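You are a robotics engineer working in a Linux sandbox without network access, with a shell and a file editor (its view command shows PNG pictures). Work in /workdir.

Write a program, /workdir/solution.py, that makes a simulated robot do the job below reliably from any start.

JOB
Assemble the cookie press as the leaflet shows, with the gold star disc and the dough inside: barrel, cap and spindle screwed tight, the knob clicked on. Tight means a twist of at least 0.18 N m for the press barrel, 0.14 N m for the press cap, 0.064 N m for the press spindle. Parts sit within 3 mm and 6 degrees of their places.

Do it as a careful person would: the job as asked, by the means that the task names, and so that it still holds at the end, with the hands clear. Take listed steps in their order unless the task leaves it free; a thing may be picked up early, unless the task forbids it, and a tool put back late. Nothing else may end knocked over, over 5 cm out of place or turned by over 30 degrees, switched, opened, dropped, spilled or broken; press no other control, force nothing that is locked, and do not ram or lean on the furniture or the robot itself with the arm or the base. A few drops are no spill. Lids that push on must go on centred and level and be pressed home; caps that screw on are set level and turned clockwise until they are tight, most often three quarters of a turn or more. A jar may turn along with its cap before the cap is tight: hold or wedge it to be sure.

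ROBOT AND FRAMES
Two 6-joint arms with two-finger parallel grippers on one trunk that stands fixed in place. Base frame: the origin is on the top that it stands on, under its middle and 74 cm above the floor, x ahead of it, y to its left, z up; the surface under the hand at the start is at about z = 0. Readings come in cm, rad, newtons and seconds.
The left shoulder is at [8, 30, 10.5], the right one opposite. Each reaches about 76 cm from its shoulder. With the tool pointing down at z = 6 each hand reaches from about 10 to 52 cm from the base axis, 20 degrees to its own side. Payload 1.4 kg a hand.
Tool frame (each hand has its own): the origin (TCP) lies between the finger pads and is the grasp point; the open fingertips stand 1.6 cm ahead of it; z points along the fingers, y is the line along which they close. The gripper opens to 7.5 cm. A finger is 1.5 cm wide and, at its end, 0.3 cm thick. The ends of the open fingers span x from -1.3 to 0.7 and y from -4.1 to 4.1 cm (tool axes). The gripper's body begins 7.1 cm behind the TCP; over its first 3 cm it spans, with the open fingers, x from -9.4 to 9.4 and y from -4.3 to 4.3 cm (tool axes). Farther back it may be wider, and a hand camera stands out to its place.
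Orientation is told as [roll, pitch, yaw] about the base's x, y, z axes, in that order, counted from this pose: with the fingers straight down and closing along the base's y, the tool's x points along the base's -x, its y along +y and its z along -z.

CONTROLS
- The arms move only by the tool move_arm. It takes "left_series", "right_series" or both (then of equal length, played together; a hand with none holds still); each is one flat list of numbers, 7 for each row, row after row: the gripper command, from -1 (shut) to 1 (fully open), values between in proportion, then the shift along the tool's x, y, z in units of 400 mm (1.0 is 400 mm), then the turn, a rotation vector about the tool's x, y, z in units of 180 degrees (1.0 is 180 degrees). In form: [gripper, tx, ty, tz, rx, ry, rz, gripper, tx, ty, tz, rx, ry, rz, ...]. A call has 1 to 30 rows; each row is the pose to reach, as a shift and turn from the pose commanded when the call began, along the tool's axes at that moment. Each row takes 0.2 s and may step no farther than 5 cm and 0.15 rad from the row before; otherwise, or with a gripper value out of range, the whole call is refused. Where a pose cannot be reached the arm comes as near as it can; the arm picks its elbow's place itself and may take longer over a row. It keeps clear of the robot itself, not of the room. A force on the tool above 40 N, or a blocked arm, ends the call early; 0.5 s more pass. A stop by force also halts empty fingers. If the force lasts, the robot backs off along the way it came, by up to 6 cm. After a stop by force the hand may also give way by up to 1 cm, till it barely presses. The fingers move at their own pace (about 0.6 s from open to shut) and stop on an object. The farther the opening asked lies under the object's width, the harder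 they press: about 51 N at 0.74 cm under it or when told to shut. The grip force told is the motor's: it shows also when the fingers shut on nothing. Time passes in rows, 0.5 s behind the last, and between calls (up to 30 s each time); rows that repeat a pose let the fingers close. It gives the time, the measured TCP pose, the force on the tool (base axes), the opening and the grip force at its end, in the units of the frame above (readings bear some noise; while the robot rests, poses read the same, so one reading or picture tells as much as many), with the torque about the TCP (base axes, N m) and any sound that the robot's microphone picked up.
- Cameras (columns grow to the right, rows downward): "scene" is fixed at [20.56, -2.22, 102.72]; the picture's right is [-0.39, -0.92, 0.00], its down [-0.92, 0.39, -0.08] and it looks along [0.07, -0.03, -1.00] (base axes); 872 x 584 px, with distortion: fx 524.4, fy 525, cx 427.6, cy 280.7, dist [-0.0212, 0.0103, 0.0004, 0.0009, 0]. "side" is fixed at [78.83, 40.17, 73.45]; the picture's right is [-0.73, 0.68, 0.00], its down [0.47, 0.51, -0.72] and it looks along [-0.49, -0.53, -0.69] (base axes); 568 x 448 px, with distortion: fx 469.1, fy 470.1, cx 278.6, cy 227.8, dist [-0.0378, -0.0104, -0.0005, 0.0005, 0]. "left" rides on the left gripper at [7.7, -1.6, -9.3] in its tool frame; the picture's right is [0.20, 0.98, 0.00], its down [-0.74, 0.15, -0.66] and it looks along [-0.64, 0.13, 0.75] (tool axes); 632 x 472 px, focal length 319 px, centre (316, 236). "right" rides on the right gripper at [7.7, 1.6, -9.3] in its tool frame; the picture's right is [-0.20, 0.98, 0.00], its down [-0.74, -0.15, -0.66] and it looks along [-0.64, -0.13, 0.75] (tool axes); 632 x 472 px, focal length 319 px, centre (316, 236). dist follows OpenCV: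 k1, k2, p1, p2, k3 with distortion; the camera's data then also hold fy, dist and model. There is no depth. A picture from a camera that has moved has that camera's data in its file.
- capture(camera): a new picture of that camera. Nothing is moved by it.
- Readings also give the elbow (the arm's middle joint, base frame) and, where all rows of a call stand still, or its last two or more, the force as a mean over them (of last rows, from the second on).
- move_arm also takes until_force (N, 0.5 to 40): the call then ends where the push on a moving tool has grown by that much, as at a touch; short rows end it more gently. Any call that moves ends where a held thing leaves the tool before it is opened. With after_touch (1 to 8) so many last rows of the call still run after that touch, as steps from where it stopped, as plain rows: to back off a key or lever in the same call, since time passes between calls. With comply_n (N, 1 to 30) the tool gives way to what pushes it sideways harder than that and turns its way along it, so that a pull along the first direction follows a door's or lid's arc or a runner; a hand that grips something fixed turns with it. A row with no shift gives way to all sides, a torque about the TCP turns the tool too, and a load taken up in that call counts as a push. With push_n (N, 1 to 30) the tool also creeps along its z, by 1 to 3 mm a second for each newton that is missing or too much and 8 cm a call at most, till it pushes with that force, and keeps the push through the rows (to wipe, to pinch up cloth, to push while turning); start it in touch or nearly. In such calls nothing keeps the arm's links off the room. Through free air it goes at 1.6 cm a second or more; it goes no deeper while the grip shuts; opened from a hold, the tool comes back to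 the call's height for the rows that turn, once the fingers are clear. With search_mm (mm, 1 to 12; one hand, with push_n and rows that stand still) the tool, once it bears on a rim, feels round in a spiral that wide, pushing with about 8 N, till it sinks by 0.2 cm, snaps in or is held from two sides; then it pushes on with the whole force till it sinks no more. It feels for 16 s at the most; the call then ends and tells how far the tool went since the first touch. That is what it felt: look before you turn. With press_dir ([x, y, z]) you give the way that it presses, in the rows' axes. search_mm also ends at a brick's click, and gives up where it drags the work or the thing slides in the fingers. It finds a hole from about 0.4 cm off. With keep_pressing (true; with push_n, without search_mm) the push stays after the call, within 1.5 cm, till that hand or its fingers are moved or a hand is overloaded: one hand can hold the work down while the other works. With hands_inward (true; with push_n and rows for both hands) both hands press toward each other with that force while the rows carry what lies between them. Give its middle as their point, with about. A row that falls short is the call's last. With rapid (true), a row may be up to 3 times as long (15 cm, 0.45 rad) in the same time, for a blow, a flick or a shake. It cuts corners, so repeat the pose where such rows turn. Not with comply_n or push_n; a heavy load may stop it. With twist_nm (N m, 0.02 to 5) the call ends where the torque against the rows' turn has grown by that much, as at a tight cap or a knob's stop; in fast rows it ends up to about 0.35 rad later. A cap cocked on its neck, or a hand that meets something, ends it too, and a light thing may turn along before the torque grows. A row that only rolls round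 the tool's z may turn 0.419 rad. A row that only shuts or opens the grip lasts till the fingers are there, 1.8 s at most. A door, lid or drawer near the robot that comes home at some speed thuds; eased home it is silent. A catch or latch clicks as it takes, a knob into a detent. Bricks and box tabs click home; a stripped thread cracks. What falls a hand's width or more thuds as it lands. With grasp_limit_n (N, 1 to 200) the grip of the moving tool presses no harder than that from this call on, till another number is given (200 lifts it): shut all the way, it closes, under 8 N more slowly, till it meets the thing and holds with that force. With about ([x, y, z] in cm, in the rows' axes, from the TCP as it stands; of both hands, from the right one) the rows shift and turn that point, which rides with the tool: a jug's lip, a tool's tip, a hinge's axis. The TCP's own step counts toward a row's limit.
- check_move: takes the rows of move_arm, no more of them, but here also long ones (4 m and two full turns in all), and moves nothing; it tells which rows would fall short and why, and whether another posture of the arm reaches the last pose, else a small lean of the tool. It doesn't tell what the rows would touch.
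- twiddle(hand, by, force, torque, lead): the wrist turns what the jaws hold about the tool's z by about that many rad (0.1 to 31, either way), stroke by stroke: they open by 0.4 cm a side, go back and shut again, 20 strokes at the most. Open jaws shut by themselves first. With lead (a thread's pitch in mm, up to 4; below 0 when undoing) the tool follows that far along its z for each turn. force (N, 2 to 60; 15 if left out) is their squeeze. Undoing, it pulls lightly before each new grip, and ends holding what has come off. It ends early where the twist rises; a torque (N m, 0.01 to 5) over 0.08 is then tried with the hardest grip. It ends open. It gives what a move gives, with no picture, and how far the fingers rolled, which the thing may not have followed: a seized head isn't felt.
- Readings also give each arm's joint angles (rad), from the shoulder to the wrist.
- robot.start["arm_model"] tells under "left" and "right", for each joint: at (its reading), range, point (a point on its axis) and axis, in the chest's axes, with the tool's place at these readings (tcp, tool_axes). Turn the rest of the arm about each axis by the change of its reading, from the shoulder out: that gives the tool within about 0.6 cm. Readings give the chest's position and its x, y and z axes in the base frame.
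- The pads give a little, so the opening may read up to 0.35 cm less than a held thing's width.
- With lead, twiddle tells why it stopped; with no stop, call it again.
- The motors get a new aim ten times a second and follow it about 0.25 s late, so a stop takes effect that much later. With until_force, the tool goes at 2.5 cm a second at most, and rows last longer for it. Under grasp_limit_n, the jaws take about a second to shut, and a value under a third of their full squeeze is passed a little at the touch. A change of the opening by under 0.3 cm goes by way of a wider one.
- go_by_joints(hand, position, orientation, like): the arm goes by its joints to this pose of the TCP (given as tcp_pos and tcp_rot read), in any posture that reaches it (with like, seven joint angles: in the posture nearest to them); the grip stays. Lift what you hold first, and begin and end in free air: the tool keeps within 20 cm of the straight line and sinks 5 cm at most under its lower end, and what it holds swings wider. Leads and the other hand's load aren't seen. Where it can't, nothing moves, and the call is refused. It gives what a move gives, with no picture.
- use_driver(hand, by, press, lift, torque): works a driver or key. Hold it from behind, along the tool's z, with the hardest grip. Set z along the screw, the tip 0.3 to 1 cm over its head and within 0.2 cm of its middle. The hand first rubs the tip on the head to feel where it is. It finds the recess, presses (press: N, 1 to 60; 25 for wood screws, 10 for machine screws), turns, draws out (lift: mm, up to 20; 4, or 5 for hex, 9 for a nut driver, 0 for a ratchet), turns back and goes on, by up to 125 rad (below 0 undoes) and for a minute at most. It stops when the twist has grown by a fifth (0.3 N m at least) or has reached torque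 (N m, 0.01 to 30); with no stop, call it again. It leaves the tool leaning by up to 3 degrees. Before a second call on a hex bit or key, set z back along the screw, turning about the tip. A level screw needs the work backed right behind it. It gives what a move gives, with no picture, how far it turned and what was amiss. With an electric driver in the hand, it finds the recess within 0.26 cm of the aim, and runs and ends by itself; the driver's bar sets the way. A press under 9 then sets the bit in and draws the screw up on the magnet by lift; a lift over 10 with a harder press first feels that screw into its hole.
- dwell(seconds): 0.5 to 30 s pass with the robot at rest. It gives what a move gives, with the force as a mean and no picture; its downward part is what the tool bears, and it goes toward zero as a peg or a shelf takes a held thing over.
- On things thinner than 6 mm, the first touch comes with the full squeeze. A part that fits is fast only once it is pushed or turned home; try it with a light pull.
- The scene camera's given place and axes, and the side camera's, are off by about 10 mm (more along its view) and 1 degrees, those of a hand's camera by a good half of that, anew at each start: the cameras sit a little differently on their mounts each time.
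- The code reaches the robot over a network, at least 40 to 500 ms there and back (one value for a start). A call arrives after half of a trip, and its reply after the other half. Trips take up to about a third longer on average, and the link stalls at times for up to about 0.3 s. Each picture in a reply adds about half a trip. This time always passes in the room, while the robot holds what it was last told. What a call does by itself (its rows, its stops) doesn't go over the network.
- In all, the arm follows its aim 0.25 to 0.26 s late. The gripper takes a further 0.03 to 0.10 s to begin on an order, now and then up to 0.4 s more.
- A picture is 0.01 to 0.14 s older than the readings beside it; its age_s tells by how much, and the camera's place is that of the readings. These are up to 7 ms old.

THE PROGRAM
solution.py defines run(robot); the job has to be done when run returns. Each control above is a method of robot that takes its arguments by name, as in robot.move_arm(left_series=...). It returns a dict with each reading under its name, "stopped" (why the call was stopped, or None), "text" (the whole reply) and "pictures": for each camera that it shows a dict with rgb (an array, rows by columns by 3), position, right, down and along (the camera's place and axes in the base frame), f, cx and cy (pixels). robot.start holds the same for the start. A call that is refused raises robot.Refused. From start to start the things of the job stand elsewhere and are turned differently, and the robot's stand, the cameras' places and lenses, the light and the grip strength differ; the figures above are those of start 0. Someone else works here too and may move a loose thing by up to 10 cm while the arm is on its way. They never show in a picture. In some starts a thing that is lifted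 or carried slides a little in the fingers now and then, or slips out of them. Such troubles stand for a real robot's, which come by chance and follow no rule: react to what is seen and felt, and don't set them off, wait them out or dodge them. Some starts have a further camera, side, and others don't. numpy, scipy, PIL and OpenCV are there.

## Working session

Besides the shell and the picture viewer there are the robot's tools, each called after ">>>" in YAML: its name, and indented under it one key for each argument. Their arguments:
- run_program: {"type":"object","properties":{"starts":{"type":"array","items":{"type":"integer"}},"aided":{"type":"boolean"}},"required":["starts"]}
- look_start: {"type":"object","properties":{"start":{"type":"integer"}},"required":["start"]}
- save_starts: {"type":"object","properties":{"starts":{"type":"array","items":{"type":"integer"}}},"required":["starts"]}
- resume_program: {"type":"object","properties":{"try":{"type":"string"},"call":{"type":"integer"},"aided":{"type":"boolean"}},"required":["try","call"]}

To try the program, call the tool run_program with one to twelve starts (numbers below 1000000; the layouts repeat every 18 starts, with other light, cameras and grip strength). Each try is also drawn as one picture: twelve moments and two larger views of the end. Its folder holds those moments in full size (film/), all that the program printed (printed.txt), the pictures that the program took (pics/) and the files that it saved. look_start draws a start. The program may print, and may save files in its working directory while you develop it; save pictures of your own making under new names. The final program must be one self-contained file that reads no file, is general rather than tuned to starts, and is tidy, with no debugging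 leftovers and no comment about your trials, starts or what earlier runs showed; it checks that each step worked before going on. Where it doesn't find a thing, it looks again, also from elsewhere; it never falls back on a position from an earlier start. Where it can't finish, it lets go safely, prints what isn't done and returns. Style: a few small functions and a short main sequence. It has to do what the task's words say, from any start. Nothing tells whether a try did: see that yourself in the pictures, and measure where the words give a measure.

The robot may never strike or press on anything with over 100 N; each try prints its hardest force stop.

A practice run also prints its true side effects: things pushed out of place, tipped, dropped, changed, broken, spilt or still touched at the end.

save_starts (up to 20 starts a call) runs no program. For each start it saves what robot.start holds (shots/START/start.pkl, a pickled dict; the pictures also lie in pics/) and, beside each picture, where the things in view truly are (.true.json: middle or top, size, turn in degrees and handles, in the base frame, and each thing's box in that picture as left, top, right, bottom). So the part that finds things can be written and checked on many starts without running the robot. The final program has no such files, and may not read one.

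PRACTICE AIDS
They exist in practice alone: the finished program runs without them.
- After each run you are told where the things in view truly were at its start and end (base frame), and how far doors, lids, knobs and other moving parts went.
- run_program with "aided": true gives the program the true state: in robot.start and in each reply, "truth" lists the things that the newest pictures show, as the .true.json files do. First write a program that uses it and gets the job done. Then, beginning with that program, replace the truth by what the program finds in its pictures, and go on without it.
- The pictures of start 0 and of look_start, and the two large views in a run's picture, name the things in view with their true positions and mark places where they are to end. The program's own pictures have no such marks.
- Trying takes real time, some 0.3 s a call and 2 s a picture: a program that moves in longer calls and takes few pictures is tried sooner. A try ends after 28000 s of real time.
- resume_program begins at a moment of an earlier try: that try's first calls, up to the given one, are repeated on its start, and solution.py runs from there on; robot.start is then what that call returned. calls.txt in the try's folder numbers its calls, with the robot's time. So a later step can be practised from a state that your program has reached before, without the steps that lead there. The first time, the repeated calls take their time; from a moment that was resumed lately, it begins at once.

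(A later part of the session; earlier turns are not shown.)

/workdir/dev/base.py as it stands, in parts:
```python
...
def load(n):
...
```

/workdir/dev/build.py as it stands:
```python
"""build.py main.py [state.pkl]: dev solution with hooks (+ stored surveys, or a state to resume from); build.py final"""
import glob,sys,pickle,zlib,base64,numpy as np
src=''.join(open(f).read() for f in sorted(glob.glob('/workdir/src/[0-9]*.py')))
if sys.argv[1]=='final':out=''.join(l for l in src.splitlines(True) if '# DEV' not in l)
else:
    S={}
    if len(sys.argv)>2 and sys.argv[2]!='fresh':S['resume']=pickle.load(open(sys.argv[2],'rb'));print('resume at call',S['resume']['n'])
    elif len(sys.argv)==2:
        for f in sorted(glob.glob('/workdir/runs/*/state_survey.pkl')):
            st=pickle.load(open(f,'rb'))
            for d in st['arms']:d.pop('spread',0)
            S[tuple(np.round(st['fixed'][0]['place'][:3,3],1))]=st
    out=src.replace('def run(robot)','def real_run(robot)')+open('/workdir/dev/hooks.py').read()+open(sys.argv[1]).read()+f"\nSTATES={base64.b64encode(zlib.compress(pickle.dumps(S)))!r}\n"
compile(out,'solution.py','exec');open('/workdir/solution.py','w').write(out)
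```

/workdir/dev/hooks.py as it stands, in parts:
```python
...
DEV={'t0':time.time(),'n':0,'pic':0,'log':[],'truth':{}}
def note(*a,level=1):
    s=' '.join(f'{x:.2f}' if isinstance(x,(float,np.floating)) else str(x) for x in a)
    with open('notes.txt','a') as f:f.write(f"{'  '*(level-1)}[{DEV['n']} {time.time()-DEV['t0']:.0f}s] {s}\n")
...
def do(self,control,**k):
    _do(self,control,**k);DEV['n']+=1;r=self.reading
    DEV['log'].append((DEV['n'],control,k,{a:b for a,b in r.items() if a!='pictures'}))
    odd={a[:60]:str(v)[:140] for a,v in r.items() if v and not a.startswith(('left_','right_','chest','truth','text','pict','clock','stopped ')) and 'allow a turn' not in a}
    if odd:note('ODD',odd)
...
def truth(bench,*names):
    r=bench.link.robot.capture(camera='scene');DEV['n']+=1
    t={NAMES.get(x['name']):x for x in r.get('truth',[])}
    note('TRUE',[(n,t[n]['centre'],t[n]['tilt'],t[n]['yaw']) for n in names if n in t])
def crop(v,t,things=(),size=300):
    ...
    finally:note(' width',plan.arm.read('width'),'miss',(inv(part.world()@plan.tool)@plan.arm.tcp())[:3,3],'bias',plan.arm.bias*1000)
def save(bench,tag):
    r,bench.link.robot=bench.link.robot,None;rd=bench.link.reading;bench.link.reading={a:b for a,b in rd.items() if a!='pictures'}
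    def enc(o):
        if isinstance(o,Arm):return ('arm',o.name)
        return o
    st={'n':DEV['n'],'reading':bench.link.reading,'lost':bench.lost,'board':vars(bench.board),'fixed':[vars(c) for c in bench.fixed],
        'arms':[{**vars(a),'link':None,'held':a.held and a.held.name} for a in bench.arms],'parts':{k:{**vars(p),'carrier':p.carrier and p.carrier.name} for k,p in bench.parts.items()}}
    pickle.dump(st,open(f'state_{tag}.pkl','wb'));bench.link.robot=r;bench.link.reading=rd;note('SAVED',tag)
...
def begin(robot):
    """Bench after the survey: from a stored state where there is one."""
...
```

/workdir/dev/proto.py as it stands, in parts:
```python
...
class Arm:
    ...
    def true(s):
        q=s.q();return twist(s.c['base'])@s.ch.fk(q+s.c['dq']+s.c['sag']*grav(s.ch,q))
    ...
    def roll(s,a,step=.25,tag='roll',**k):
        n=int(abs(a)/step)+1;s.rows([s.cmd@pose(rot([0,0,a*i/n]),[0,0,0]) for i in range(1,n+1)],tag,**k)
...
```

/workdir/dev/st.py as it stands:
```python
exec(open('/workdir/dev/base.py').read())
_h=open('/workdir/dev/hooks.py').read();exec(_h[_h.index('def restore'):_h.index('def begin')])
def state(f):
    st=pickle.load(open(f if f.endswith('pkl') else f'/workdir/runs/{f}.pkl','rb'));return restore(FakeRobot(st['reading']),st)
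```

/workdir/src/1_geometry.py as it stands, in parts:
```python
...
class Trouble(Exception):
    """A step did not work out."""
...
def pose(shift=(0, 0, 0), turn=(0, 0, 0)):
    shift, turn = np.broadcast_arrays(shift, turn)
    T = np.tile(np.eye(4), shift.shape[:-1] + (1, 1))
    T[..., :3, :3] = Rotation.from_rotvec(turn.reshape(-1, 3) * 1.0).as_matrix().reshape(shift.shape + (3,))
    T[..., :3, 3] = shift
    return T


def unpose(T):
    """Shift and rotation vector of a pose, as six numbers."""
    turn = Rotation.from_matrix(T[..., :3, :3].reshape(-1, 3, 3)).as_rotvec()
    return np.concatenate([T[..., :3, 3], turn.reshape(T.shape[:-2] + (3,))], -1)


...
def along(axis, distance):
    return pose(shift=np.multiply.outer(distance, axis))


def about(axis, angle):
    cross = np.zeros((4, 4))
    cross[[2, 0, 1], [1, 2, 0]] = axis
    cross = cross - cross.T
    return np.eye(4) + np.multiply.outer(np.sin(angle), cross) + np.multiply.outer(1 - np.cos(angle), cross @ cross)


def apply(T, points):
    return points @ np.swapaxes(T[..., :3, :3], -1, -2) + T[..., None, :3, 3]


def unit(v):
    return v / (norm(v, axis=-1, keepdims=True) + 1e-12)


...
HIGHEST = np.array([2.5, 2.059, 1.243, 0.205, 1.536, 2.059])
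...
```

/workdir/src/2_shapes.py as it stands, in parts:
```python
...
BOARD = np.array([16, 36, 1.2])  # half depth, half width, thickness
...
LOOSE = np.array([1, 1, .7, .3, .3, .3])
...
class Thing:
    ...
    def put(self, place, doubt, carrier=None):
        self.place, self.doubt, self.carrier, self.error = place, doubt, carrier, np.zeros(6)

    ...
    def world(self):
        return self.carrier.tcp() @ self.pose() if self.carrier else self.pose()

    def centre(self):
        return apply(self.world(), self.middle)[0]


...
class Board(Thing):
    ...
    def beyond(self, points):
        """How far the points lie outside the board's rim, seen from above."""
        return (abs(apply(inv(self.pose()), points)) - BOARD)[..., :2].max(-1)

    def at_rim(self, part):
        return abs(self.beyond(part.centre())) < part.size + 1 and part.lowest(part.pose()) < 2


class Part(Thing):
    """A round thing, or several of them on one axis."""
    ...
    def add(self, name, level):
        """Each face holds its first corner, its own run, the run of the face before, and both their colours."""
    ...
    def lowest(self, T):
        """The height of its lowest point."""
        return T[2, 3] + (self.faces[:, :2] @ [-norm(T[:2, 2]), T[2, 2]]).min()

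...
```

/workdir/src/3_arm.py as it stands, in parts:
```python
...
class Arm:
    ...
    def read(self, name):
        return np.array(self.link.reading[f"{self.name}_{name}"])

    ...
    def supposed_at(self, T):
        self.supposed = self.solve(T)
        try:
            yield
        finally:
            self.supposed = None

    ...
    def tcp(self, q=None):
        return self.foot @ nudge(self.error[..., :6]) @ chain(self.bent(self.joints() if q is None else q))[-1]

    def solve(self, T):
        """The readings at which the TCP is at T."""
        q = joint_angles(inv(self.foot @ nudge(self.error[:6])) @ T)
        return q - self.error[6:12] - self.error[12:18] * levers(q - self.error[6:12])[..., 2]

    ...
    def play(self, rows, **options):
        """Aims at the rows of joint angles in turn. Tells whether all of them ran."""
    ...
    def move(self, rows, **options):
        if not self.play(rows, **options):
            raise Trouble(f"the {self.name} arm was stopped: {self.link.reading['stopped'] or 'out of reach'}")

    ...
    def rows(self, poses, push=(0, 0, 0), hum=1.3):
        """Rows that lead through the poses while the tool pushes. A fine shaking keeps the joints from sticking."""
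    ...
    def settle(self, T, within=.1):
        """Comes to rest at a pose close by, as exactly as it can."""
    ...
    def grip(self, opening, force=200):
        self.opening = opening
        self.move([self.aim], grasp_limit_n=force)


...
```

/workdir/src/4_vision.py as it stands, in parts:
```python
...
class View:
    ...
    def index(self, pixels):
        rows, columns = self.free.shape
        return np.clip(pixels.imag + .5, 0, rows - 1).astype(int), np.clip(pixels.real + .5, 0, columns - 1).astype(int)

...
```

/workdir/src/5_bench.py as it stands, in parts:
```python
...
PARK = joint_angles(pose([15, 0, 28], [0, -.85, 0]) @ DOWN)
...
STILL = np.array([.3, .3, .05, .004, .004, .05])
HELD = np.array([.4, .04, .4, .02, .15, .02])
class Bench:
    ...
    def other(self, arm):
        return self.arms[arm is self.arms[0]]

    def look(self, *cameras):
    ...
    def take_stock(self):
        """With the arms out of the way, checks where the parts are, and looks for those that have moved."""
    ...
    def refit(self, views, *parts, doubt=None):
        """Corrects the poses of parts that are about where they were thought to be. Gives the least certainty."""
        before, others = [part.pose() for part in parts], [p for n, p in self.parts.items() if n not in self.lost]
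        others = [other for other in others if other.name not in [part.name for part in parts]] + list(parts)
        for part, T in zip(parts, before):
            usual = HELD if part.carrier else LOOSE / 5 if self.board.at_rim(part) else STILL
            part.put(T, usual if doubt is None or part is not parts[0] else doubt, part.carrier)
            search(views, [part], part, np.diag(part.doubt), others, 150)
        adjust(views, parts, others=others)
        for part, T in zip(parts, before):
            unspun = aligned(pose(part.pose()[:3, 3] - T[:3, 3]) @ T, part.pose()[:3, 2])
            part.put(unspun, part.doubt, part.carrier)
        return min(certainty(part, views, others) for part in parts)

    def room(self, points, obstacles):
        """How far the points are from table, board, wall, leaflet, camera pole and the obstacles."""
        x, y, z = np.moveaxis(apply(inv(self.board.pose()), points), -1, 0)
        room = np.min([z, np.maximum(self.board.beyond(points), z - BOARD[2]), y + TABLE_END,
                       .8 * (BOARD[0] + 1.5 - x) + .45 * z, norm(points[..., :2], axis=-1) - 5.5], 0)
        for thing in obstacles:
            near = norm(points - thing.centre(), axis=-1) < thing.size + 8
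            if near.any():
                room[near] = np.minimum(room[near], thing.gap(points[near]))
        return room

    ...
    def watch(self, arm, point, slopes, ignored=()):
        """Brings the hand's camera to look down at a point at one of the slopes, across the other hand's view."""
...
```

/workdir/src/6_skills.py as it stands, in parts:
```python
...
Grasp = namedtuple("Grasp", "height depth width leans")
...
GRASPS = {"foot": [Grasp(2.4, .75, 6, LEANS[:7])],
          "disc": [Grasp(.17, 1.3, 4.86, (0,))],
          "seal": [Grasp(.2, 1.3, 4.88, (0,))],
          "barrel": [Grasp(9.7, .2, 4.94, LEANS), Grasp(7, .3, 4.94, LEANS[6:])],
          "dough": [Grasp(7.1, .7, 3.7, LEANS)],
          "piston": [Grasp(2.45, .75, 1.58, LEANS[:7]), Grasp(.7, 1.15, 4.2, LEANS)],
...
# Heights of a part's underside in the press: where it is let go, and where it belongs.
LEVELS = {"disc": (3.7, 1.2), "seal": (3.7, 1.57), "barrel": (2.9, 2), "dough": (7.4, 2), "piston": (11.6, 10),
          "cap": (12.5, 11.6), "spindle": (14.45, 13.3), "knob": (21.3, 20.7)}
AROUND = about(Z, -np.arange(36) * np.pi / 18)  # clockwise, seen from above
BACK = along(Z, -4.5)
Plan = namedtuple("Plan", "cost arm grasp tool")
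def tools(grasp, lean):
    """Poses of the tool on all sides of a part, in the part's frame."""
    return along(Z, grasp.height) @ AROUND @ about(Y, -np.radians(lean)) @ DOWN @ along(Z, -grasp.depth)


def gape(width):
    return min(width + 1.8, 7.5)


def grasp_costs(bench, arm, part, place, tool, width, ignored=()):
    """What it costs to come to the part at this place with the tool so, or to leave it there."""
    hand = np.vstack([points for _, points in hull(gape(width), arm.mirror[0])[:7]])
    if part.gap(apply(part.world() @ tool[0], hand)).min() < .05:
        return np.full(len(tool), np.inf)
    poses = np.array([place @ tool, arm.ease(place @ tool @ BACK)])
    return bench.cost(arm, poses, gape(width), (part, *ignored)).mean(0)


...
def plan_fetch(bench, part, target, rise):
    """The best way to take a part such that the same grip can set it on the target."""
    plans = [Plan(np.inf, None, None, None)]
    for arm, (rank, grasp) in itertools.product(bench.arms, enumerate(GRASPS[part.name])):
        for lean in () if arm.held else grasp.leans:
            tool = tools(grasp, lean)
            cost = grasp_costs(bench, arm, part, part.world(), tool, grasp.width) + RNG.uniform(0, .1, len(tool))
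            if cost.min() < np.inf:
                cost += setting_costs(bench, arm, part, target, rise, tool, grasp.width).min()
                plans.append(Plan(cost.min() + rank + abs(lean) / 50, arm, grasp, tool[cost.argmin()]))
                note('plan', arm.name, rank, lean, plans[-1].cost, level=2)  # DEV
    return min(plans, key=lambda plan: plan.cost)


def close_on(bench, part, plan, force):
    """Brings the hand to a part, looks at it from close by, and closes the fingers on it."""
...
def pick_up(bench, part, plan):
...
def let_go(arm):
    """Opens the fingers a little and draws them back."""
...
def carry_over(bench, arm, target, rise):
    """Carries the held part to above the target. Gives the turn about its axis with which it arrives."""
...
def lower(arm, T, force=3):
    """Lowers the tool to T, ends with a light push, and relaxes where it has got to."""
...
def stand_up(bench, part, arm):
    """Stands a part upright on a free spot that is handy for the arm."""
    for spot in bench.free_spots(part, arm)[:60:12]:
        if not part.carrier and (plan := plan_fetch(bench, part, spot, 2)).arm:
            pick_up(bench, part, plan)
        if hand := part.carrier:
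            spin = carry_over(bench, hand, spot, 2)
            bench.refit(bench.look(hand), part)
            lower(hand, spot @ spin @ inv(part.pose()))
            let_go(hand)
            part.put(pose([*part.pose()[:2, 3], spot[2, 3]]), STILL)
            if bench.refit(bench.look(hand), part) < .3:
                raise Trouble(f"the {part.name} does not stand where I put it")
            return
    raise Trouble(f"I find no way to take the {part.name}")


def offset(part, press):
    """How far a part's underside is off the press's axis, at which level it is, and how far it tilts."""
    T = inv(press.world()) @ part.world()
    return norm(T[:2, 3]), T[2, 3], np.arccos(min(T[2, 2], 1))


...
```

View /workdir/runs/024_start18/film.png

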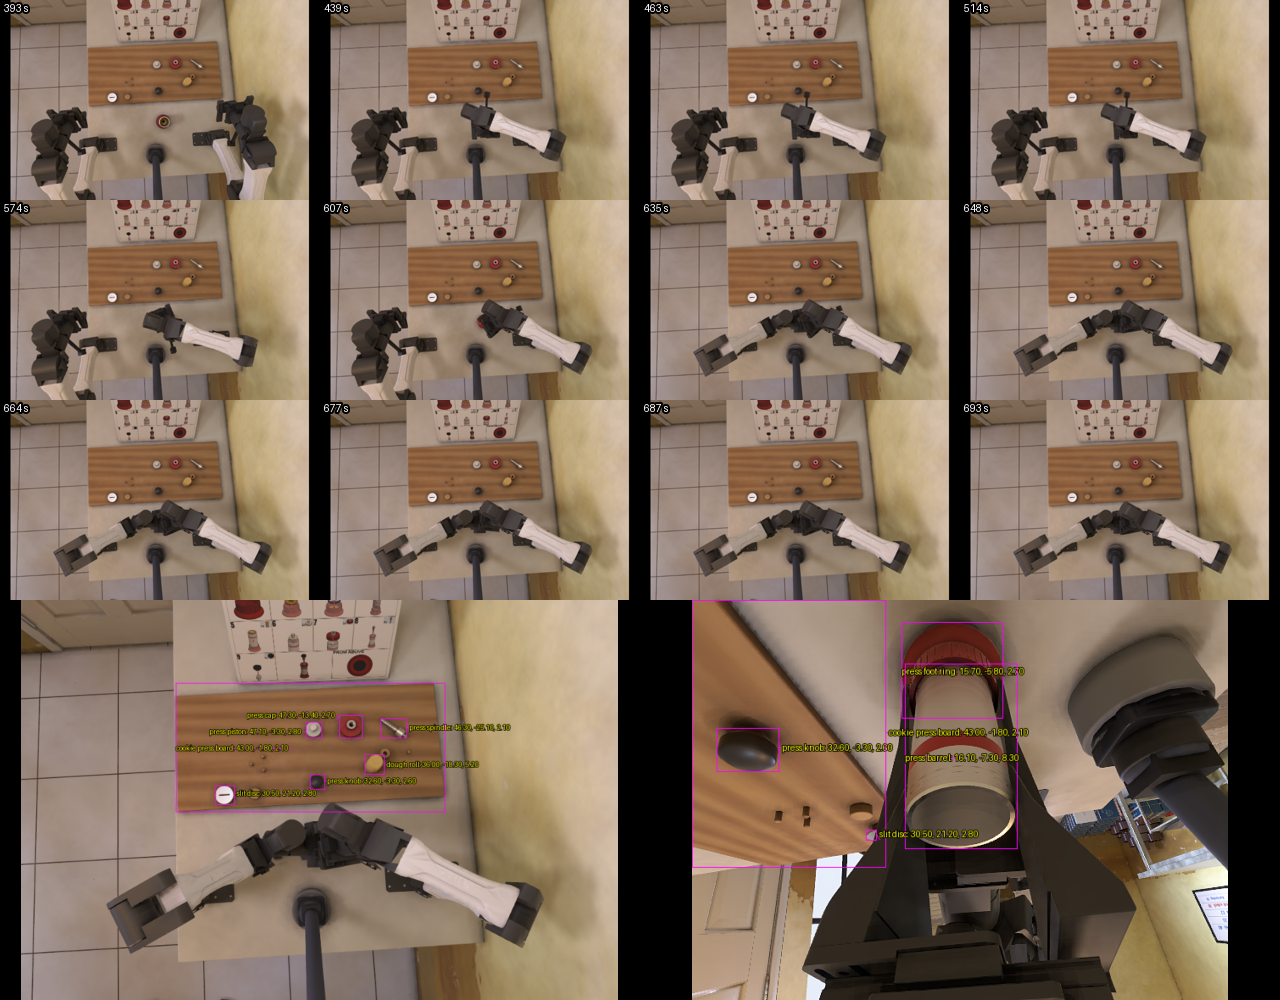

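```bash
cd /workdir && cp -r src /tmp/src_bak1 && python3 - <<'EOF'
s=open('src/6_skills.py').read()
i=s.index('def offset(part, press):')
open('src/6_skills.py','w').write(s[:i].rstrip()+'\n')
EOF
cat >> src/6_skills.py <<'EOF'


def plan_both(bench, arm, part, place, runs, width, grasp):
    """The best of these runs of tool poses at the part, and a grip for the other hand that leaves room for it."""
    helper, plans = bench.other(arm), [(Plan(np.inf, None, None, None), None)]
    for run, cost in zip(runs, bench.cost(arm, place @ runs, width, (part, helper)).max(1)):
        for lean in grasp.leans if cost < np.inf else ():
            tool, costs = tools(grasp, lean), []
            for T in run[::3]:
                with arm.supposed_at(place @ T):
                    costs.append(cost + grasp_costs(bench, helper, part, place, tool, grasp.width))
            costs = np.max(costs, 0)
            plans.append((Plan(costs.min(), helper, grasp, tool[costs.argmin()]), run))
    note('plan_both', arm.name, np.sort([plan[0].cost for plan in plans])[:8])  # DEV
    return min(plans, key=lambda plan: plan[0].cost)
EOF
cat > src/7_press.py <<'EOF'


# ---------------------------------------------------------------- building the press

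def offset(part, press):
    """How far a part's underside is off the press's axis, at which level it is, and how far it tilts."""
    T = inv(press.world()) @ part.world()
    return norm(T[:2, 3]), T[2, 3], np.arccos(min(T[2, 2], 1))


def measure(bench, part, doubt=None):
    """Looks with both hands at a part in or over the press, and gives its offset."""
    press = bench.parts["foot"]
    mouth = apply(press.pose(), (press.height + .5) * Z)[0]
    for arm in bench.arms:
        if norm(arm.tcp()[:3, 3] - mouth) > 20:
            alone = norm(bench.other(arm).tcp()[:3, 3] - mouth) > 20
            bench.watch(arm, mouth, [1.1, .9, .7] if alone else [.5, .3, .7, .9], (part, press))
    views = bench.look(*bench.arms)
    views[part.carrier is bench.arms[0]].doubt *= 5
    press.put(bench.upright(press), STILL)
    if bench.refit(views, part, press, doubt=doubt) < .25:
        raise Trouble(f"I don't see the {part.name} at the press")
    note('measure', np.array(offset(part, press)))  # DEV
    return offset(part, press)


def insert(bench, part):
    """Fetches a part, lines it up over the press and lowers it in."""
    press, level = bench.parts["foot"], LEVELS[part.name][0]
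    target, rise = press.pose() @ along(Z, level), press.height + 1.2 - level
    arm = fetch(bench, part, target, rise)
    spin = carry_over(bench, arm, target, rise)

    def tool(height):
        return press.pose() @ along(Z, height) @ spin @ inv(part.pose())

    entry = max(level, press.height - .6)
    measure(bench, part)
    for attempt in range(9):
        arm.settle(tool(press.height + .4), .07)
        if measure(bench, part)[0] < .07 + .02 * attempt:
            lower(arm, tool(entry), 1)
            note('entered?', np.array(offset(part, press)))  # DEV
            truth(bench, 'foot', part.name)  # DEV
            if measure(bench, part)[1] < (entry + press.height) / 2:
                lower(arm, tool(level), 0)
                return arm
    raise Trouble(f"the {part.name} does not go in")


def fetch(bench, part, target, rise):
    if not part.carrier:
        if not plan_fetch(bench, part, target, rise).arm:
            stand_up(bench, part, bench.arms[0])
            bench.take_stock()
        if not (plan := plan_fetch(bench, part, target, rise)).arm:
            raise Trouble(f"I find no way to bring the {part.name} to the press")
        pick_up(bench, part, plan)
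    return part.carrier


def plan_stroke(bench, part):
    """The arm, and the longest run of tool poses round the part that it can follow."""
    grasp, plans = GRASPS[part.name][0], [Plan(-4, None, None, None)]
    for arm, lean in itertools.product(bench.arms, (0, 10, 20, 30, 40, 50)):
        tool = tools(grasp, lean)
        cost = grasp_costs(bench, arm, part, part.pose(), tool, grasp.width, [bench.other(arm)])
        good = np.tile((cost < 1.9) & (arm.solve(part.pose() @ tool)[:, 3] < HIGHEST[3] - .1), 2)
        for first in np.flatnonzero(good[:len(tool)]):
            count = np.argmin(np.r_[good[first:], False])
            plans.append(Plan(lean / 5 - count, arm, grasp, np.roll(tool, -first, 0)[:count]))
        note('stroke plan', arm.name, lean, good.sum() // 2, level=2)  # DEV
    return min(plans, key=lambda plan: plan.cost)


def stroke(bench, part, plan, push, **stop):
    """Grips the part anew and turns it through the plan's poses while pushing on it. Tells whether it got through."""
    arm, axis = plan.arm, -part.pose()[:3, 2]
    arm.grip(gape(plan.grasp.width))
    reached = norm(unpose(inv(arm.tcp()) @ part.pose() @ plan.tool)[:, 3:], axis=1).argmin()
    arm.move(arm.rows(part.pose() @ plan.tool[reached::-1]))
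    bench.refit(bench.look(arm), part)
    arm.settle(part.pose() @ plan.tool[0], .15)
    arm.grip(0, 200 if stop else 40)
    poses = part.pose() @ about(Z, -np.arange(0, np.pi / 18 * (len(plan.tool) - 1), .025 if stop else .09)) @ plan.tool[0]
    poses = pose(arm.tcp()[:3, 3] - poses[0, :3, 3]) @ poses
    arm.move(arm.rows(poses[[0, 0, 0]], np.outer([.3, .6, 1], push * axis)))
    through = arm.play(arm.rows(poses, push * axis, hum=0 if stop else 1.3), **stop)
    note('stroke', -arm.read("wrist_torque") @ axis, 'F', arm.read("wrist_force"), 'off', arm.tcp()[:3, 3] - poses[-1, :3, 3], 'turned', norm(unpose(inv(poses[0]) @ arm.tcp())[3:]), 'w', arm.read("width"))  # DEV
    arm.move(arm.rows(arm.tcp()[None]))
    truth(bench, 'foot', 'barrel', 'cap', 'spindle')  # DEV
    return through


def run_down(bench, part):
    """Screws a part down its thread, pushing so that the press stays put on the table."""
    press, seat = bench.parts["foot"], LEVELS[part.name][1]
    plan = plan_stroke(bench, part)
    close_on(bench, part, plan._replace(tool=plan.tool[0]), 20)
    step = PITCH * (len(plan.tool) - 1) / len(AROUND)
    for level in np.arange(offset(part, press)[1], seat - .1, -step):
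        stroke(bench, part, plan, 12)
        part.put(part.pose() @ along(Z, -np.clip(level - seat, 0, step)), STILL)
    let_go(plan.arm)


def tighten(bench, name, twist):
    """One hand holds the press while the other turns the part till it is tight.

    The foot is too low to be held as it stands, so the press is tipped a little on its edge for that."""
    press, plans = bench.parts["foot"], []
    grasp = GRASPS[name][0]._replace(height=GRASPS[name][0].height + LEVELS[name][1])
    runs = np.array([np.roll(tools(grasp, lean), -i, 0)[:7] for lean in (0, 10, 20, 30) for i in range(0, 36, 2)])
    for arm in bench.arms:
        away = unit((press.pose() - bench.other(arm).foot)[:3, 3] * [1, 1, 0])
        edge = press.pose()[:3, 3] + press.radius * away
        tip = pose(edge, np.outer(np.linspace(0, .3 * (name == "barrel"), 8), np.cross(Z, away))) @ pose(-edge)
        free = bench.cost(arm, press.pose() @ runs, gape(grasp.width), [press]).max(1) < np.inf
        hold, run = plan_both(bench, arm, press, tip[-1] @ press.pose(), runs[free], gape(grasp.width), HOLDS[name])
        plans.append((hold, Plan(0, arm, grasp, run), tip))
    hold, plan, tip = min(plans, key=lambda plan: plan[0].cost)
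    if not hold.arm:
        raise Trouble("there is no room for both hands at the press")
    close_on(bench, press, plan._replace(tool=plan.tool[0]), 30)
    plan.arm.move(plan.arm.rows(tip @ plan.arm.tcp(), -1.5 * Z))
    press.put(tip[-1] @ press.pose(), LOOSE / 5)
    close_on(bench, press, hold, 200)
    save(bench, 'held_' + name)  # DEV
    for t in twist:
        tight = not all(stroke(bench, press, plan, 2, twist_nm=t) for _ in range(12))
    let_go(hold.arm)
    plan.arm.move(plan.arm.rows(inv(tip) @ plan.arm.tcp(), -1.5 * Z))
    let_go(plan.arm)
    press.put(bench.upright(press), STILL)
    if not tight:
        raise Trouble(f"the {name} does not get tight")
EOF
python3 - <<'EOF'
import re
p='/workdir/src/6_skills.py';s=open(p).read()
s=s.replace('''"dough": (7.4, 2), "piston": (11.6, 10),''','''"dough": (7.4, 1.55), "piston": (11.6, 9.55),''')
s=s.replace('''AROUND = about''','''PITCH = .3
HOLDS = {"barrel": Grasp(2.4, .8, 6, (65, 70, 75)), "cap": Grasp(7, .3, 4.94, (60, 70)),
         "spindle": Grasp(8.5, .3, 4.94, (65, 75))}
AROUND = about''',1)
s=s.replace('''part.put(pose([*part.pose()[:2, 3], spot[2, 3]]), STILL)''','''part.put(bench.upright(part), STILL)''')
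open(p,'w').write(s)
p='/workdir/src/5_bench.py';s=open(p).read()
s=s.replace('''            usual = HELD if part.carrier else LOOSE / 5 if self.board.at_rim(part) else STILL
''','''            leaning = self.board.at_rim(part) or .1 < norm(T[:2, 2]) < .95
            usual = HELD if part.carrier else LOOSE / 5 if leaning else STILL
''')
s=s.replace('''    def room(self''','''    def upright(self, part):
        """The pose in which the part would stand where it is."""
        return pose([*part.pose()[:2, 3], BOARD[2] * (self.board.beyond(part.centre()) < 0)])

    def room(self''')
open(p,'w').write(s)
EOF
python3 - <<'EOF'
exec(open('/workdir/dev/st.py').read())
b=state('023_start18/state_run');print(b.board.beyond(b.parts['foot'].centre()))
EOF
```

```text
[10.85]
```

```bash
cd /workdir && sed -i 's/BOARD\[2\] \* (self.board.beyond(part.centre()) < 0)\])/BOARD[2] * (self.board.beyond(part.centre())[0] < 0)])/' src/5_bench.py && python3 - <<'EOF'
p='/workdir/dev/hooks.py';s=open(p).read()
s=s.replace("def save(bench,tag):\n","def save(bench,tag):\n    bench.link.do('dwell',seconds=.5)\n")
s=s.replace("[(n,t[n]['centre'],t[n]['tilt'],t[n]['yaw']) for n in names if n in t]","*[f\"{n} {t[n]['centre']} t{t[n]['tilt']} y{t[n]['yaw']:.0f};\" for n in names if n in t]")
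open(p,'w').write(s)
EOF
cat > dev/m5.py <<'EOF'
def put(b,name):
    press=b.parts['foot'];b.take_stock();save(b,name);part=b.parts[name]
    arm=insert(b,part);truth(b,'foot',name);let_go(arm);truth(b,'foot',name)
    part.put(press.pose()@along(Z,LEVELS[name][name in('dough','piston')]),STILL)
    try:measure(b,part,np.array([.2,.2,.3,.05,.05,.01]))
    except Trouble as e:note(e)
def merge(b,name):b.parts['foot'].add(name,LEVELS[name][1]);del b.parts[name]
def main(robot):
    b=begin(robot);press=b.parts['foot'];press.put(b.upright(press),STILL);b.take_stock()
    tighten(b,'barrel',[.35]);truth(b,'foot','barrel')
    for name in 'dough','piston':put(b,name);merge(b,name)
    put(b,'cap');b.take_stock();save(b,'capon');run_down(b,b.parts['cap']);measure(b,b.parts['cap'],np.array([.2,.2,.3,.05,.05,.01]));merge(b,'cap');b.take_stock();save(b,'capdown')
    tighten(b,'cap',[.28]);put(b,'spindle');b.take_stock();save(b,'spindleon');run_down(b,b.parts['spindle']);save(b,'end')
EOF
python3 dev/build.py dev/m5.py runs/023_start18/state_run.pkl
```

```text
resume at call 286
```

>>> resume_program:
  try: "023_start18"
  call: 286
  aided: true

```text
start 18: the program ran to its end; ended at 588 s after 5 calls; force stops 0; side effects: none; picture: runs/025_start18/film.png
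truly, at the start (base frame, cm): press foot ring middle [22.1, -13.2, 1.7], turned -160.0 degrees; star disc middle [30.5, 13.2, 2.8], turned -90.0 degrees; sealing ring middle [38.5, 11.7, 2.8], turned -90.0 degrees; dough roll middle [36.0, -18.3, 5.2], turned 89.0 degrees; press piston middle [47.1, -3.3, 2.8], turned -122.0 degrees; press barrel middle [46.6, 6.0, 6.7], turned -138.0 degrees; press cap middle [47.3, -13.4, 2.7], turned -4.0 degrees; press spindle middle [46.3, -25.1, 2.1], turned -44.0 degrees; press knob middle [32.6, -3.3, 2.6], turned 131.0 degrees; slit disc middle [30.5, 21.2, 2.8], turned -90.0 degrees; cookie press board middle [43.0, -1.8, 2.1], turned -90.0 degrees; leaflet middle [71.0, -4.3, 13.3], turned -91.0 degrees
truly, at the end (base frame, cm): press foot ring middle [16.2, -4.9, 1.7], turned 69.0 degrees; star disc middle [16.1, -5.0, 1.4], turned 25.0 degrees; sealing ring middle [16.3, -5.1, 1.8], turned -149.0 degrees; dough roll middle [36.0, -18.3, 5.2], turned 89.0 degrees; press piston middle [47.1, -3.3, 2.8], turned -122.0 degrees; press barrel middle [16.2, -4.9, 7.5], turned 99.0 degrees; press cap middle [47.3, -13.4, 2.7], turned -4.0 degrees; press spindle middle [46.3, -25.1, 2.1], turned -44.0 degrees; press knob middle [32.6, -3.3, 2.6], turned 131.0 degrees; slit disc middle [30.5, 21.2, 2.8], turned -90.0 degrees; cookie press board middle [43.0, -1.8, 2.1], turned -90.0 degrees
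Traceback (most recent call last):
  File "solution.py", line 1323, in run
    try:main(robot)
        ~~~~^^^^^^^
  File "solution.py", line 1335, in main
    tighten(b,'barrel',[.35]);truth(b,'foot','barrel')
    ~~~~~~~^^^^^^^^^^^^^^^^^^
  File "solution.py", line 1232, in tighten
    raise Trouble("there is no room for both hands at the press")
<run_path>.Trouble: there is no room for both hands at the press

took 12 calls 291
```

```bash
cd /workdir && cat runs/025_start18/notes.txt | cut -c1-200 | head -14; cat > dev/a12.py <<'EOF'
exec(open('/workdir/dev/st.py').read())
b=state('023_start18/state_run');arm,helper=b.arms;press=b.parts['foot'];base=b.upright(press)
for a in b.arms:a.joints=(lambda a=a:PARK if a.supposed is None else a.supposed)
g=Grasp(11.7,.2,4.94,())
for pos in (15.1,-4.7),(20,-4):
 base=pose([*pos,0])
 for tilt in .3,.4:
  away=unit((base-helper.foot)[:3,3]*[1,1,0]);edge=base[:3,3]+3.7*away;tip=pose(edge,tilt*np.cross(Z,away))@pose(-edge)
  press.put(tip@base,STILL)
  print(pos,tilt)
  for hl in 55,60,65,70,75,80,85:
    print(' holder',hl,''.join(str(int(min(c*4,9))) if c<99 else '-' for c in grasp_costs(b,helper,press,press.pose(),tools(HOLDS['barrel'],hl),6)))
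  for lean in -10,0,10,20:
    tool=tools(g,lean);c=b.cost(arm,press.pose()@tool,6.7,(press,helper));c0=b.cost(arm,base@tool,6.7,(press,helper));s=''
    for T,x in zip(tool,c):
        if x>99:s+='-';continue
        with arm.supposed_at(press.pose()@T):h=min(grasp_costs(b,helper,press,press.pose(),tools(HOLDS['barrel'],hl),6).min() for hl in(65,70,75,80))
        s+=str(int(min(h*4,9))) if h<99 else 'x'
    print(' worker',lean,s,''.join(str(int(min(c*4,9))) if c<99 else '-' for c in c0))
EOF
time python3 dev/a12.py
```

```text
  [291 7s] refit 1.19 foot [-0.04 -0.09 -0.01] ax [-0. -0. -0.]
  [291 7s] refit 1.34 cap [-0.02  0.03  0.01] ax [0. 0. 0.]
  [291 7s] refit 1.06 slit disc [ 0.01 -0.03  0.  ] ax [ 0.  0. -0.]
  [291 7s] refit 1.23 knob [0.01 0.01 0.  ] ax [0. 0. 0.]
  [291 7s] refit 0.94 dough [ 0.03  0.02 -0.01] ax [-0.  0. -0.]
  [291 7s] refit 1.43 piston [-0.04  0.02 -0.02] ax [-0.  0. -0.]
  [291 7s] refit 1.01 spindle [ 0.04  0.06 -0.02] ax [-0.  0. -0.]
[291 9s] plan_both right [inf inf inf inf inf inf inf inf]
[291 12s] plan_both left [inf inf inf inf inf inf inf inf]
[291 12s] Traceback (most recent call last):
  File "solution.py", line 1323, in run
    try:main(robot)
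        ~~~~^^^^^^^
  File "solution.py", line 1335, in main
(15.1, -4.7) 0.3
 holder 55 -------300000013--------------------
 holder 60 ------------------------------------
 holder 65 --------000002----------------------
 holder 70 --------10013-----------------------
 holder 75 --------33--------------------------
 holder 80 ------------------------------------
 holder 85 ------------------------------------
 worker -10 xxx3333-------------xxxxxxxxxxxxxxxx 321102-------------------52212111123
 worker 0 xxx4333-------------xxxxxxxxxxxxxxxx ----3---------------7----5100000003-
 worker 10 xxxx33------------xxxxxxxx33xxxxxxxx ----8-------------32126--4000000005-
 worker 20 ----4--------------xxxxx3----------- ------------------21001232000000004-
(15.1, -4.7) 0.4
 holder 55 -------200000013--------------------
 holder 60 ------------------------------------
 holder 65 -------40000013---------------------
 holder 70 --------000002----------------------
 holder 75 --------00012-----------------------
 holder 80 --------223-------------------------
 holder 85 ------------------------------------
 worker -10 32222222--------------xxxxxxxxxxxxx3 321102-------------------52212111123
 worker 0 22222221----------------xxxxxxxxxx32 ----3---------------7----5100000003-
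 worker 10 2222222----------------------2333332 ----8-------------32126--4000000005-
 worker 20 -----2--------------2222------------ ------------------21001232000000004-
(20, -4) 0.3
 holder 55 -----1000000112---------------------
 holder 60 ------------------------------------
 holder 65 -----20000024-----------------------
 holder 70 ------000014------------------------
 holder 75 ------333---------------------------
 holder 80 ------------------------------------
 holder 85 ------------------------------------
 worker -10 x3333322----------xxxxxxxxxxxxxxxxxx 1000003----------1000011111222222211
 worker 0 x4333333-----------xxxxxxxxxxxxxxxxx 000001-----------3000000000000000000
 worker 10 xx433xx-------------xxxx333xxxxxxxxx 10000-------------100000000000000000
 worker 20 xxxx4x--------------xx33333334xxxxxx 64212--------------11000000000000003
(20, -4) 0.4
 holder 55 -----0000000113---------------------
 holder 60 ------------------------------------
 holder 65 -----100000013----------------------
 holder 70 -----20000114-----------------------
 holder 75 ------000012------------------------
 holder 80 ------2122--------------------------
 holder 85 ------------------------------------
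 worker -10 111111000----------xxxxxxxxxxxxxx322 1000003----------1000011111222222211
 worker 0 21111111-----------3xxxxx3xxxxxx3222 000001-----------3000000000000000000
 worker 10 21212222------------2221111122333222 10000-------------100000000000000000
 worker 20 2121222--------------211111112222222 64212--------------11000000000000003
real	0m58.946s
user	0m57.312s
sys	0m1.815s
```

```bash
cd /workdir && python3 - <<'EOF'
p='/workdir/src/6_skills.py';s=open(p).read()
s=s[:s.index('def plan_both')]+'''def grips(bench, arm, part, place, grasp, ignored=()):
    """The ways in which the arm can take the part at this place, the best first."""
    plans = [Plan(cost, arm, grasp, T) for tool in (tools(grasp, lean) for lean in grasp.leans)
             for cost, T in zip(grasp_costs(bench, arm, part, place, tool, grasp.width, ignored), tool)]
    return sorted((plan for plan in plans if plan.cost < np.inf), key=lambda plan: plan.cost)
'''
s=s.replace(".min() < .05:",".min() < 0:")
open(p,'w').write(s)
p='/workdir/src/2_shapes.py';s=open(p).read()
s=s.replace('''        return abs(self.beyond(part.centre())) < part.size + 1 and part.lowest(part.pose()) < 2''',
'''        span = max(part.radius, part.size * norm(part.pose()[:2, 2]))
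        return abs(self.beyond(part.centre())) < span + 1.2 and part.lowest(part.pose()) < 2''')
open(p,'w').write(s)
p='/workdir/src/7_press.py';s=open(p).read()
i=s.index('def tighten');j=s.index('    close_on(bench, press, plan._replace')
s=s[:i]+'''def plan_tightening(bench, press, name):
    """A hold on the press for one hand, a short stroke for the other, and the moves that tip the press for the hold.

    Only the foot needs that: it is too low to be held as it stands."""
    grasp, plans = GRASPS[name][0], [(Plan(np.inf, None, None, None), None, None)]
    tool = along(Z, LEVELS[name][1]) @ np.array([tools(grasp, lean) for lean in (0, 10, 20, 30)])
    runs = (np.arange(len(AROUND))[:, None] + np.arange(7)) % len(AROUND)
    for arm, helper in itertools.permutations(bench.arms):
        away = unit((press.pose() - helper.foot)[:3, 3] * [1, 1, 0])
        edge = press.pose()[:3, 3] + press.radius * away
        tip = pose(edge, np.outer(np.linspace(0, .38 * (name == "barrel"), 8), np.cross(Z, away))) @ pose(-edge)
        upright = bench.cost(arm, press.pose() @ tool, gape(grasp.width), (press, helper))
        for hold in grips(bench, helper, press, tip[-1] @ press.pose(), HOLDS[name], [arm])[:16:2]:
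            with helper.supposed_at(tip[-1] @ press.pose() @ hold.tool):
                cost = bench.cost(arm, tip[-1] @ press.pose() @ tool, gape(grasp.width), [press])
            cost = hold.cost + np.maximum(cost, upright)[:, runs].max(2)
            lean, first = np.unravel_index(cost.argmin(), cost.shape)
            plans.append((hold._replace(cost=cost.min()), Plan(0, arm, grasp, tool[lean, runs[first]]), tip))
    return min(plans, key=lambda plan: plan[0].cost)


def tighten(bench, name, twist):
    """One hand holds the press while the other turns the part till it is tight."""
    press = bench.parts["foot"]
    hold, plan, tip = plan_tightening(bench, press, name)
    if not hold.arm:
        raise Trouble("there is no room for both hands at the press")
'''+s[j:]
open(p,'w').write(s)
EOF
cat > dev/a13.py <<'EOF'
exec(open('/workdir/dev/st.py').read())
b=state('023_start18/state_run');b.parts={};b.fittings=[];b.board.place=b.board.place@pose([0,0,-1.2])
for a in b.arms:a.joints=(lambda a=a:PARK if a.supposed is None else a.supposed)
for x in map(float,sys.argv[1:]):
 for y in -10,-5,0,5:
    press=b.parts['foot']=Part('foot',pose([x,y,0]));s=f'{x} {y:3d}'
    for name in 'barrel','cap','spindle':
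        part=b.parts[name]=Part(name,press.pose()@along(Z,LEVELS[name][0]));p=plan_stroke(b,part);del b.parts[name];press.add(name,LEVELS[name][1])
        h,w,_=plan_tightening(b,press,name);le=lambda T:round(np.degrees(np.arccos(-T[2,2])))
        s+=f' | {name} '+(f'{p.arm.name[0]} n{len(p.tool)} l{le(p.tool[0])}' if p.arm else '---')+(f' hold {h.cost:.1f} {h.arm.name[0]} l{le(h.tool)} w{le(w.tool[0])}' if h.arm else ' NO HOLD')
    print(s,flush=True)
EOF
export OMP_NUM_THREADS=1 OPENBLAS_NUM_THREADS=1; time (python3 dev/a13.py 15 18 21 > /tmp/o1 & python3 dev/a13.py 24 30 34 >/tmp/o2; wait); cat /tmp/o1 /tmp/o2
```

```text
15.0 -10 | barrel r n25 l0 NO HOLD | cap r n25 l0 NO HOLD | spindle --- hold 0.8 l l75 w20
15.0  -5 | barrel r n17 l20 hold 1.9 r l75 w30 | cap r n15 l20 NO HOLD | spindle r n10 l20 hold 0.6 l l75 w30
15.0   0 | barrel r n9 l0 hold 1.4 r l75 w30 | cap r n8 l0 NO HOLD | spindle r n9 l20 hold 0.6 l l75 w30
15.0   5 | barrel l n16 l20 hold 1.3 r l75 w30 | cap l n15 l20 NO HOLD | spindle l n9 l20 hold 0.5 r l75 w30
18.0 -10 | barrel r n26 l0 hold 2.1 l l75 w0 | cap r n26 l0 NO HOLD | spindle r n9 l20 hold 0.8 l l75 w20
18.0  -5 | barrel r n25 l0 hold 2.1 l l75 w30 | cap r n25 l0 NO HOLD | spindle r n10 l20 hold 0.6 l l75 w30
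18.0   0 | barrel r n24 l0 hold 1.3 r l75 w30 | cap r n24 l0 NO HOLD | spindle --- hold 0.6 l l75 w30
18.0   5 | barrel l n25 l0 NO HOLD | cap l n25 l0 NO HOLD | spindle l n10 l20 hold 0.6 r l75 w30
21.0 -10 | barrel r n25 l0 hold 1.4 r l75 w30 | cap r n25 l0 NO HOLD | spindle r n10 l20 hold 0.8 l l75 w20
21.0  -5 | barrel r n24 l0 hold 1.4 r l75 w30 | cap r n24 l0 NO HOLD | spindle r n10 l20 hold 0.6 l l75 w30
21.0   0 | barrel r n25 l0 hold 1.4 r l75 w30 | cap r n25 l0 NO HOLD | spindle r n9 l20 hold 0.6 l l75 w30
21.0   5 | barrel l n24 l0 hold 1.4 r l75 w30 | cap l n24 l0 NO HOLD | spindle l n12 l30 hold 0.7 r l75 w30
24.0 -10 | barrel r n25 l0 hold 1.4 r l75 w30 | cap r n25 l0 NO HOLD | spindle r n10 l20 hold 0.6 l l75 w30
24.0  -5 | barrel r n25 l0 hold 1.4 r l75 w30 | cap r n25 l0 NO HOLD | spindle r n10 l20 hold 0.7 l l75 w30
24.0   0 | barrel r n24 l0 hold 1.4 r l75 w30 | cap r n21 l10 NO HOLD | spindle r n9 l20 hold 0.9 l l75 w30
24.0   5 | barrel l n25 l0 hold 1.6 r l75 w0 | cap l n25 l0 NO HOLD | spindle l n10 l20 hold 0.7 r l75 w30
30.0 -10 | barrel r n24 l0 hold 1.6 l l75 w10 | cap r n24 l0 NO HOLD | spindle r n13 l30 hold 0.7 l l75 w30
30.0  -5 | barrel r n25 l0 hold 1.8 l l75 w0 | cap r n22 l10 NO HOLD | spindle r n10 l20 hold 0.6 l l75 w30
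30.0   0 | barrel r n22 l10 hold 1.7 r l75 w0 | cap r n17 l10 NO HOLD | spindle r n11 l30 hold 0.9 l l75 w30
30.0   5 | barrel l n24 l0 hold 1.6 r l75 w0 | cap l n20 l10 NO HOLD | spindle l n12 l30 hold 0.7 r l75 w30
34.0 -10 | barrel r n25 l0 hold 1.8 l l75 w10 | cap r n25 l0 NO HOLD | spindle r n10 l20 hold 0.8 l l75 w30
34.0  -5 | barrel r n22 l10 hold 2.1 l l75 w10 | cap r n19 l10 NO HOLD | spindle r n11 l30 hold 0.8 l l75 w30
34.0   0 | barrel r n18 l10 hold 2.0 l l75 w10 | cap r n14 l10 NO HOLD | spindle r n11 l30 hold 1.0 l l75 w30
34.0   5 | barrel l n21 l10 hold 1.9 r l75 w0 | cap l n17 l10 NO HOLD | spindle l n11 l30 hold 0.8 r l75 w30
real	0m29.999s
user	0m54.940s
sys	0m2.697s
```

```bash
cd /workdir && python3 - <<'EOF'
p='/workdir/src/6_skills.py';s=open(p).read()
i=s.index('HOLDS =');j=s.index('AROUND = about')
s=s[:i]+'''FOOT_HOLD, BARREL_HOLD = Grasp(2.4, .8, 6, (70, 75, 80)), Grasp(9.5, .3, 4.94, (75, 80))
'''+s[j:]
open(p,'w').write(s)
p='/workdir/src/7_press.py';s=open(p).read()
s=s.replace('''    tool = along(Z, LEVELS[name][1]) @ np.array([tools(grasp, lean) for lean in (0, 10, 20, 30)])
''','''    holding, angle = (FOOT_HOLD, .38) if name == "barrel" else (BARREL_HOLD, 0)
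    tool = along(Z, LEVELS[name][1]) @ np.array([tools(grasp, lean) for lean in (0, 10, 20, 30, 40)])
''').replace('.38 * (name == "barrel")','angle').replace('HOLDS[name]','holding').replace('[:16:2]','[:24:2]')
s=s.replace('''cost = hold.cost + np.maximum(cost, upright)[:, runs].max(2)''','''cost = hold.cost + np.maximum(cost, upright)[:, runs].max(2) + norm(tool[..., :2, 2], axis=2)''')
s=s.replace("[Plan(-4, None, None, None)]","[Plan(np.inf, None, None, None)]").replace("plans.append(Plan(lean / 5 - count, arm, grasp, np.roll(tool, -first, 0)[:count]))","plans += [Plan(lean / 8 - count, arm, grasp, np.roll(tool, -first, 0)[:count])] * int(count > 4)")
open(p,'w').write(s)
EOF
export OMP_NUM_THREADS=1 OPENBLAS_NUM_THREADS=1; time (python3 dev/a13.py 15 18 21 > /tmp/o1 & python3 dev/a13.py 24 30 34 >/tmp/o2; wait); cat /tmp/o1 /tmp/o2; python3 - <<'EOF'
import json,glob
for n in range(18):
    f=glob.glob(f'/workdir/shots/{n}/pics/*scene.true.json')
    if f:
        d=json.load(open(f[0]));d=d if isinstance(d,list) else d.get('things',d)
        print(n,' '.join(f"{t['name'].replace('press ','')[:6]}({t['centre'][0]:.0f},{t['centre'][1]:.0f})" for t in d if 'leaf' not in t['name'] and 'disc' not in t['name'] and 'seal' not in t['name']))
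EOF
```

```text
15.0 -10 | barrel r n25 l0 hold 2.2 r l75 w40 | cap r n25 l0 NO HOLD | spindle l n6 l30 hold 1.2 l l80 w20
15.0  -5 | barrel r n17 l20 hold 2.0 r l80 w30 | cap r n15 l20 NO HOLD | spindle r n10 l20 hold 1.0 l l80 w20
15.0   0 | barrel r n9 l0 hold 1.9 r l80 w30 | cap r n8 l0 NO HOLD | spindle r n9 l20 hold 1.1 l l75 w30
15.0   5 | barrel l n16 l20 hold 1.6 r l80 w30 | cap l n15 l20 NO HOLD | spindle l n9 l20 hold 1.0 r l80 w30
18.0 -10 | barrel r n26 l0 hold 1.3 l l80 w0 | cap r n26 l0 NO HOLD | spindle r n9 l20 hold 1.1 l l80 w20
18.0  -5 | barrel r n25 l0 hold 1.5 l l80 w20 | cap r n25 l0 NO HOLD | spindle r n10 l20 hold 1.0 l l80 w30
18.0   0 | barrel r n24 l0 hold 1.4 l l80 w0 | cap r n24 l0 NO HOLD | spindle r n8 l20 hold 1.1 r l75 w30
18.0   5 | barrel l n25 l0 hold 1.5 r l80 w30 | cap l n25 l0 NO HOLD | spindle l n10 l20 hold 1.1 r l75 w30
21.0 -10 | barrel r n25 l0 hold 1.2 l l80 w0 | cap r n25 l0 NO HOLD | spindle r n10 l20 hold 1.1 l l80 w20
21.0  -5 | barrel r n24 l0 hold 1.4 l l80 w10 | cap r n24 l0 NO HOLD | spindle r n10 l20 hold 1.0 l l80 w30
21.0   0 | barrel r n25 l0 hold 1.3 l l80 w0 | cap r n25 l0 NO HOLD | spindle r n9 l20 hold 1.1 l l75 w30
21.0   5 | barrel l n24 l0 hold 1.1 r l80 w0 | cap l n24 l0 NO HOLD | spindle l n12 l30 hold 1.1 r l80 w30
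24.0 -10 | barrel r n25 l0 hold 1.3 l l80 w0 | cap r n25 l0 NO HOLD | spindle r n12 l30 hold 1.1 l l80 w30
24.0  -5 | barrel r n25 l0 hold 1.3 l l80 w0 | cap r n25 l0 NO HOLD | spindle r n12 l30 hold 1.1 l l80 w30
24.0   0 | barrel r n24 l0 hold 1.4 l l80 w10 | cap r n21 l10 NO HOLD | spindle r n9 l20 hold 1.2 r l75 w30
24.0   5 | barrel l n25 l0 hold 1.1 r l80 w0 | cap l n25 l0 NO HOLD | spindle l n12 l30 hold 1.1 r l80 w30
30.0 -10 | barrel r n24 l0 hold 1.3 l l80 w10 | cap r n24 l0 NO HOLD | spindle r n13 l30 hold 1.1 l l80 w30
30.0  -5 | barrel r n25 l0 hold 1.2 l l80 w0 | cap r n22 l10 NO HOLD | spindle r n14 l40 hold 1.1 l l80 w30
30.0   0 | barrel r n22 l10 hold 1.2 r l80 w0 | cap r n17 l10 NO HOLD | spindle r n13 l40 hold 1.2 l l75 w30
30.0   5 | barrel l n24 l0 hold 1.2 r l80 w0 | cap l n20 l10 NO HOLD | spindle l n12 l30 hold 1.1 r l80 w30
34.0 -10 | barrel r n25 l0 hold 1.9 l l75 w10 | cap r n25 l0 NO HOLD | spindle r n14 l40 hold 1.1 l l80 w20
34.0  -5 | barrel r n22 l10 hold 1.5 l l80 w10 | cap r n19 l10 NO HOLD | spindle r n13 l40 hold 1.1 l l80 w20
34.0   0 | barrel r n18 l10 hold 1.5 r l80 w10 | cap r n16 l20 NO HOLD | spindle r n14 l50 hold 1.3 l l75 w30
34.0   5 | barrel l n21 l10 hold 1.4 r l80 w10 | cap l n17 l10 NO HOLD | spindle l n13 l40 hold 1.2 r l80 w20
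0 foot r(22,-13) dough (36,-18) piston(47,-3) barrel(47,6) cap(47,-13) spindl(46,-25) knob(33,-3) cookie(43,-2)
1 foot r(20,-9) dough (24,3) piston(44,-20) barrel(44,18) cap(17,-23) spindl(27,-36) knob(40,3) cookie(38,-2)
2 foot r(28,-10) dough (46,0) piston(38,-14) barrel(45,22) cap(24,-35) spindl(31,-25) knob(21,-1) cookie(43,-2)
3 foot r(21,-24) dough (34,-30) piston(22,9) barrel(18,2) cap(25,-35) spindl(33,-12) knob(35,3) cookie(43,-2)
4 foot r(21,-11) dough (24,4) piston(33,-33) barrel(46,19) cap(49,-10) spindl(37,-5) knob(44,-36) cookie(43,-2)
5 foot r(36,3) dough (21,-17) piston(46,-33) barrel(20,0) cap(36,-16) spindl(38,-33) knob(19,-36) cookie(43,-2)
6 foot r(22,-1) dough (43,-36) piston(42,-14) barrel(45,3) cap(27,-37) spindl(44,10) knob(25,-13) cookie(43,-2)
7 foot r(28,-8) dough (45,7) piston(34,3) barrel(46,22) cap(24,-31) spindl(49,-19) knob(42,-3) cookie(43,-2)
8 foot r(29,-6) dough (27,-21) piston(31,3) barrel(40,29) cap(27,-29) spindl(46,-27) knob(50,-18) cookie(48,-2)
9 foot r(34,-34) dough (44,12) piston(28,-12) barrel(48,-3) cap(45,-19) spindl(23,-31) knob(36,-14) cookie(42,-1)
10 foot r(30,3) dough (46,-22) piston(36,-39) barrel(38,27) cap(40,-27) spindl(24,-30) knob(48,4) cookie(43,-2)
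11 foot r(28,-11) dough (49,-17) piston(29,-21) barrel(48,21) cap(44,-28) spindl(28,-2) knob(47,-37) cookie(48,-2)
12 foot r(32,-13) dough (28,4) piston(37,5) barrel(47,22) cap(45,-10) spindl(26,-37) knob(22,-20) cookie(43,-2)
13 foot r(41,3) dough (16,0) piston(42,-11) barrel(34,-7) cap(16,-21) spindl(34,-18) knob(28,-38) cookie(38,-2)
14 foot r(34,-6) dough (37,2) piston(23,-31) barrel(21,-1) cap(31,-21) spindl(21,7) knob(45,-5) cookie(43,-2)
15 foot r(21,-17) dough (48,13) piston(28,-6) barrel(46,23) cap(46,-33) spindl(43,-10) knob(38,-3) cookie(43,-2)
16 foot r(49,27) dough (52,15) piston(46,-38) barrel(49,0) cap(35,-36) spindl(44,-9) knob(33,-11) cookie(48,-2)
17 foot r(38,-11) dough (21,5) piston(30,-14) barrel(47,7) cap(33,-37) spindl(22,-4) knob(43,-20) cookie(43,-2)
real	0m41.271s
user	1m13.466s
sys	0m3.467s
```

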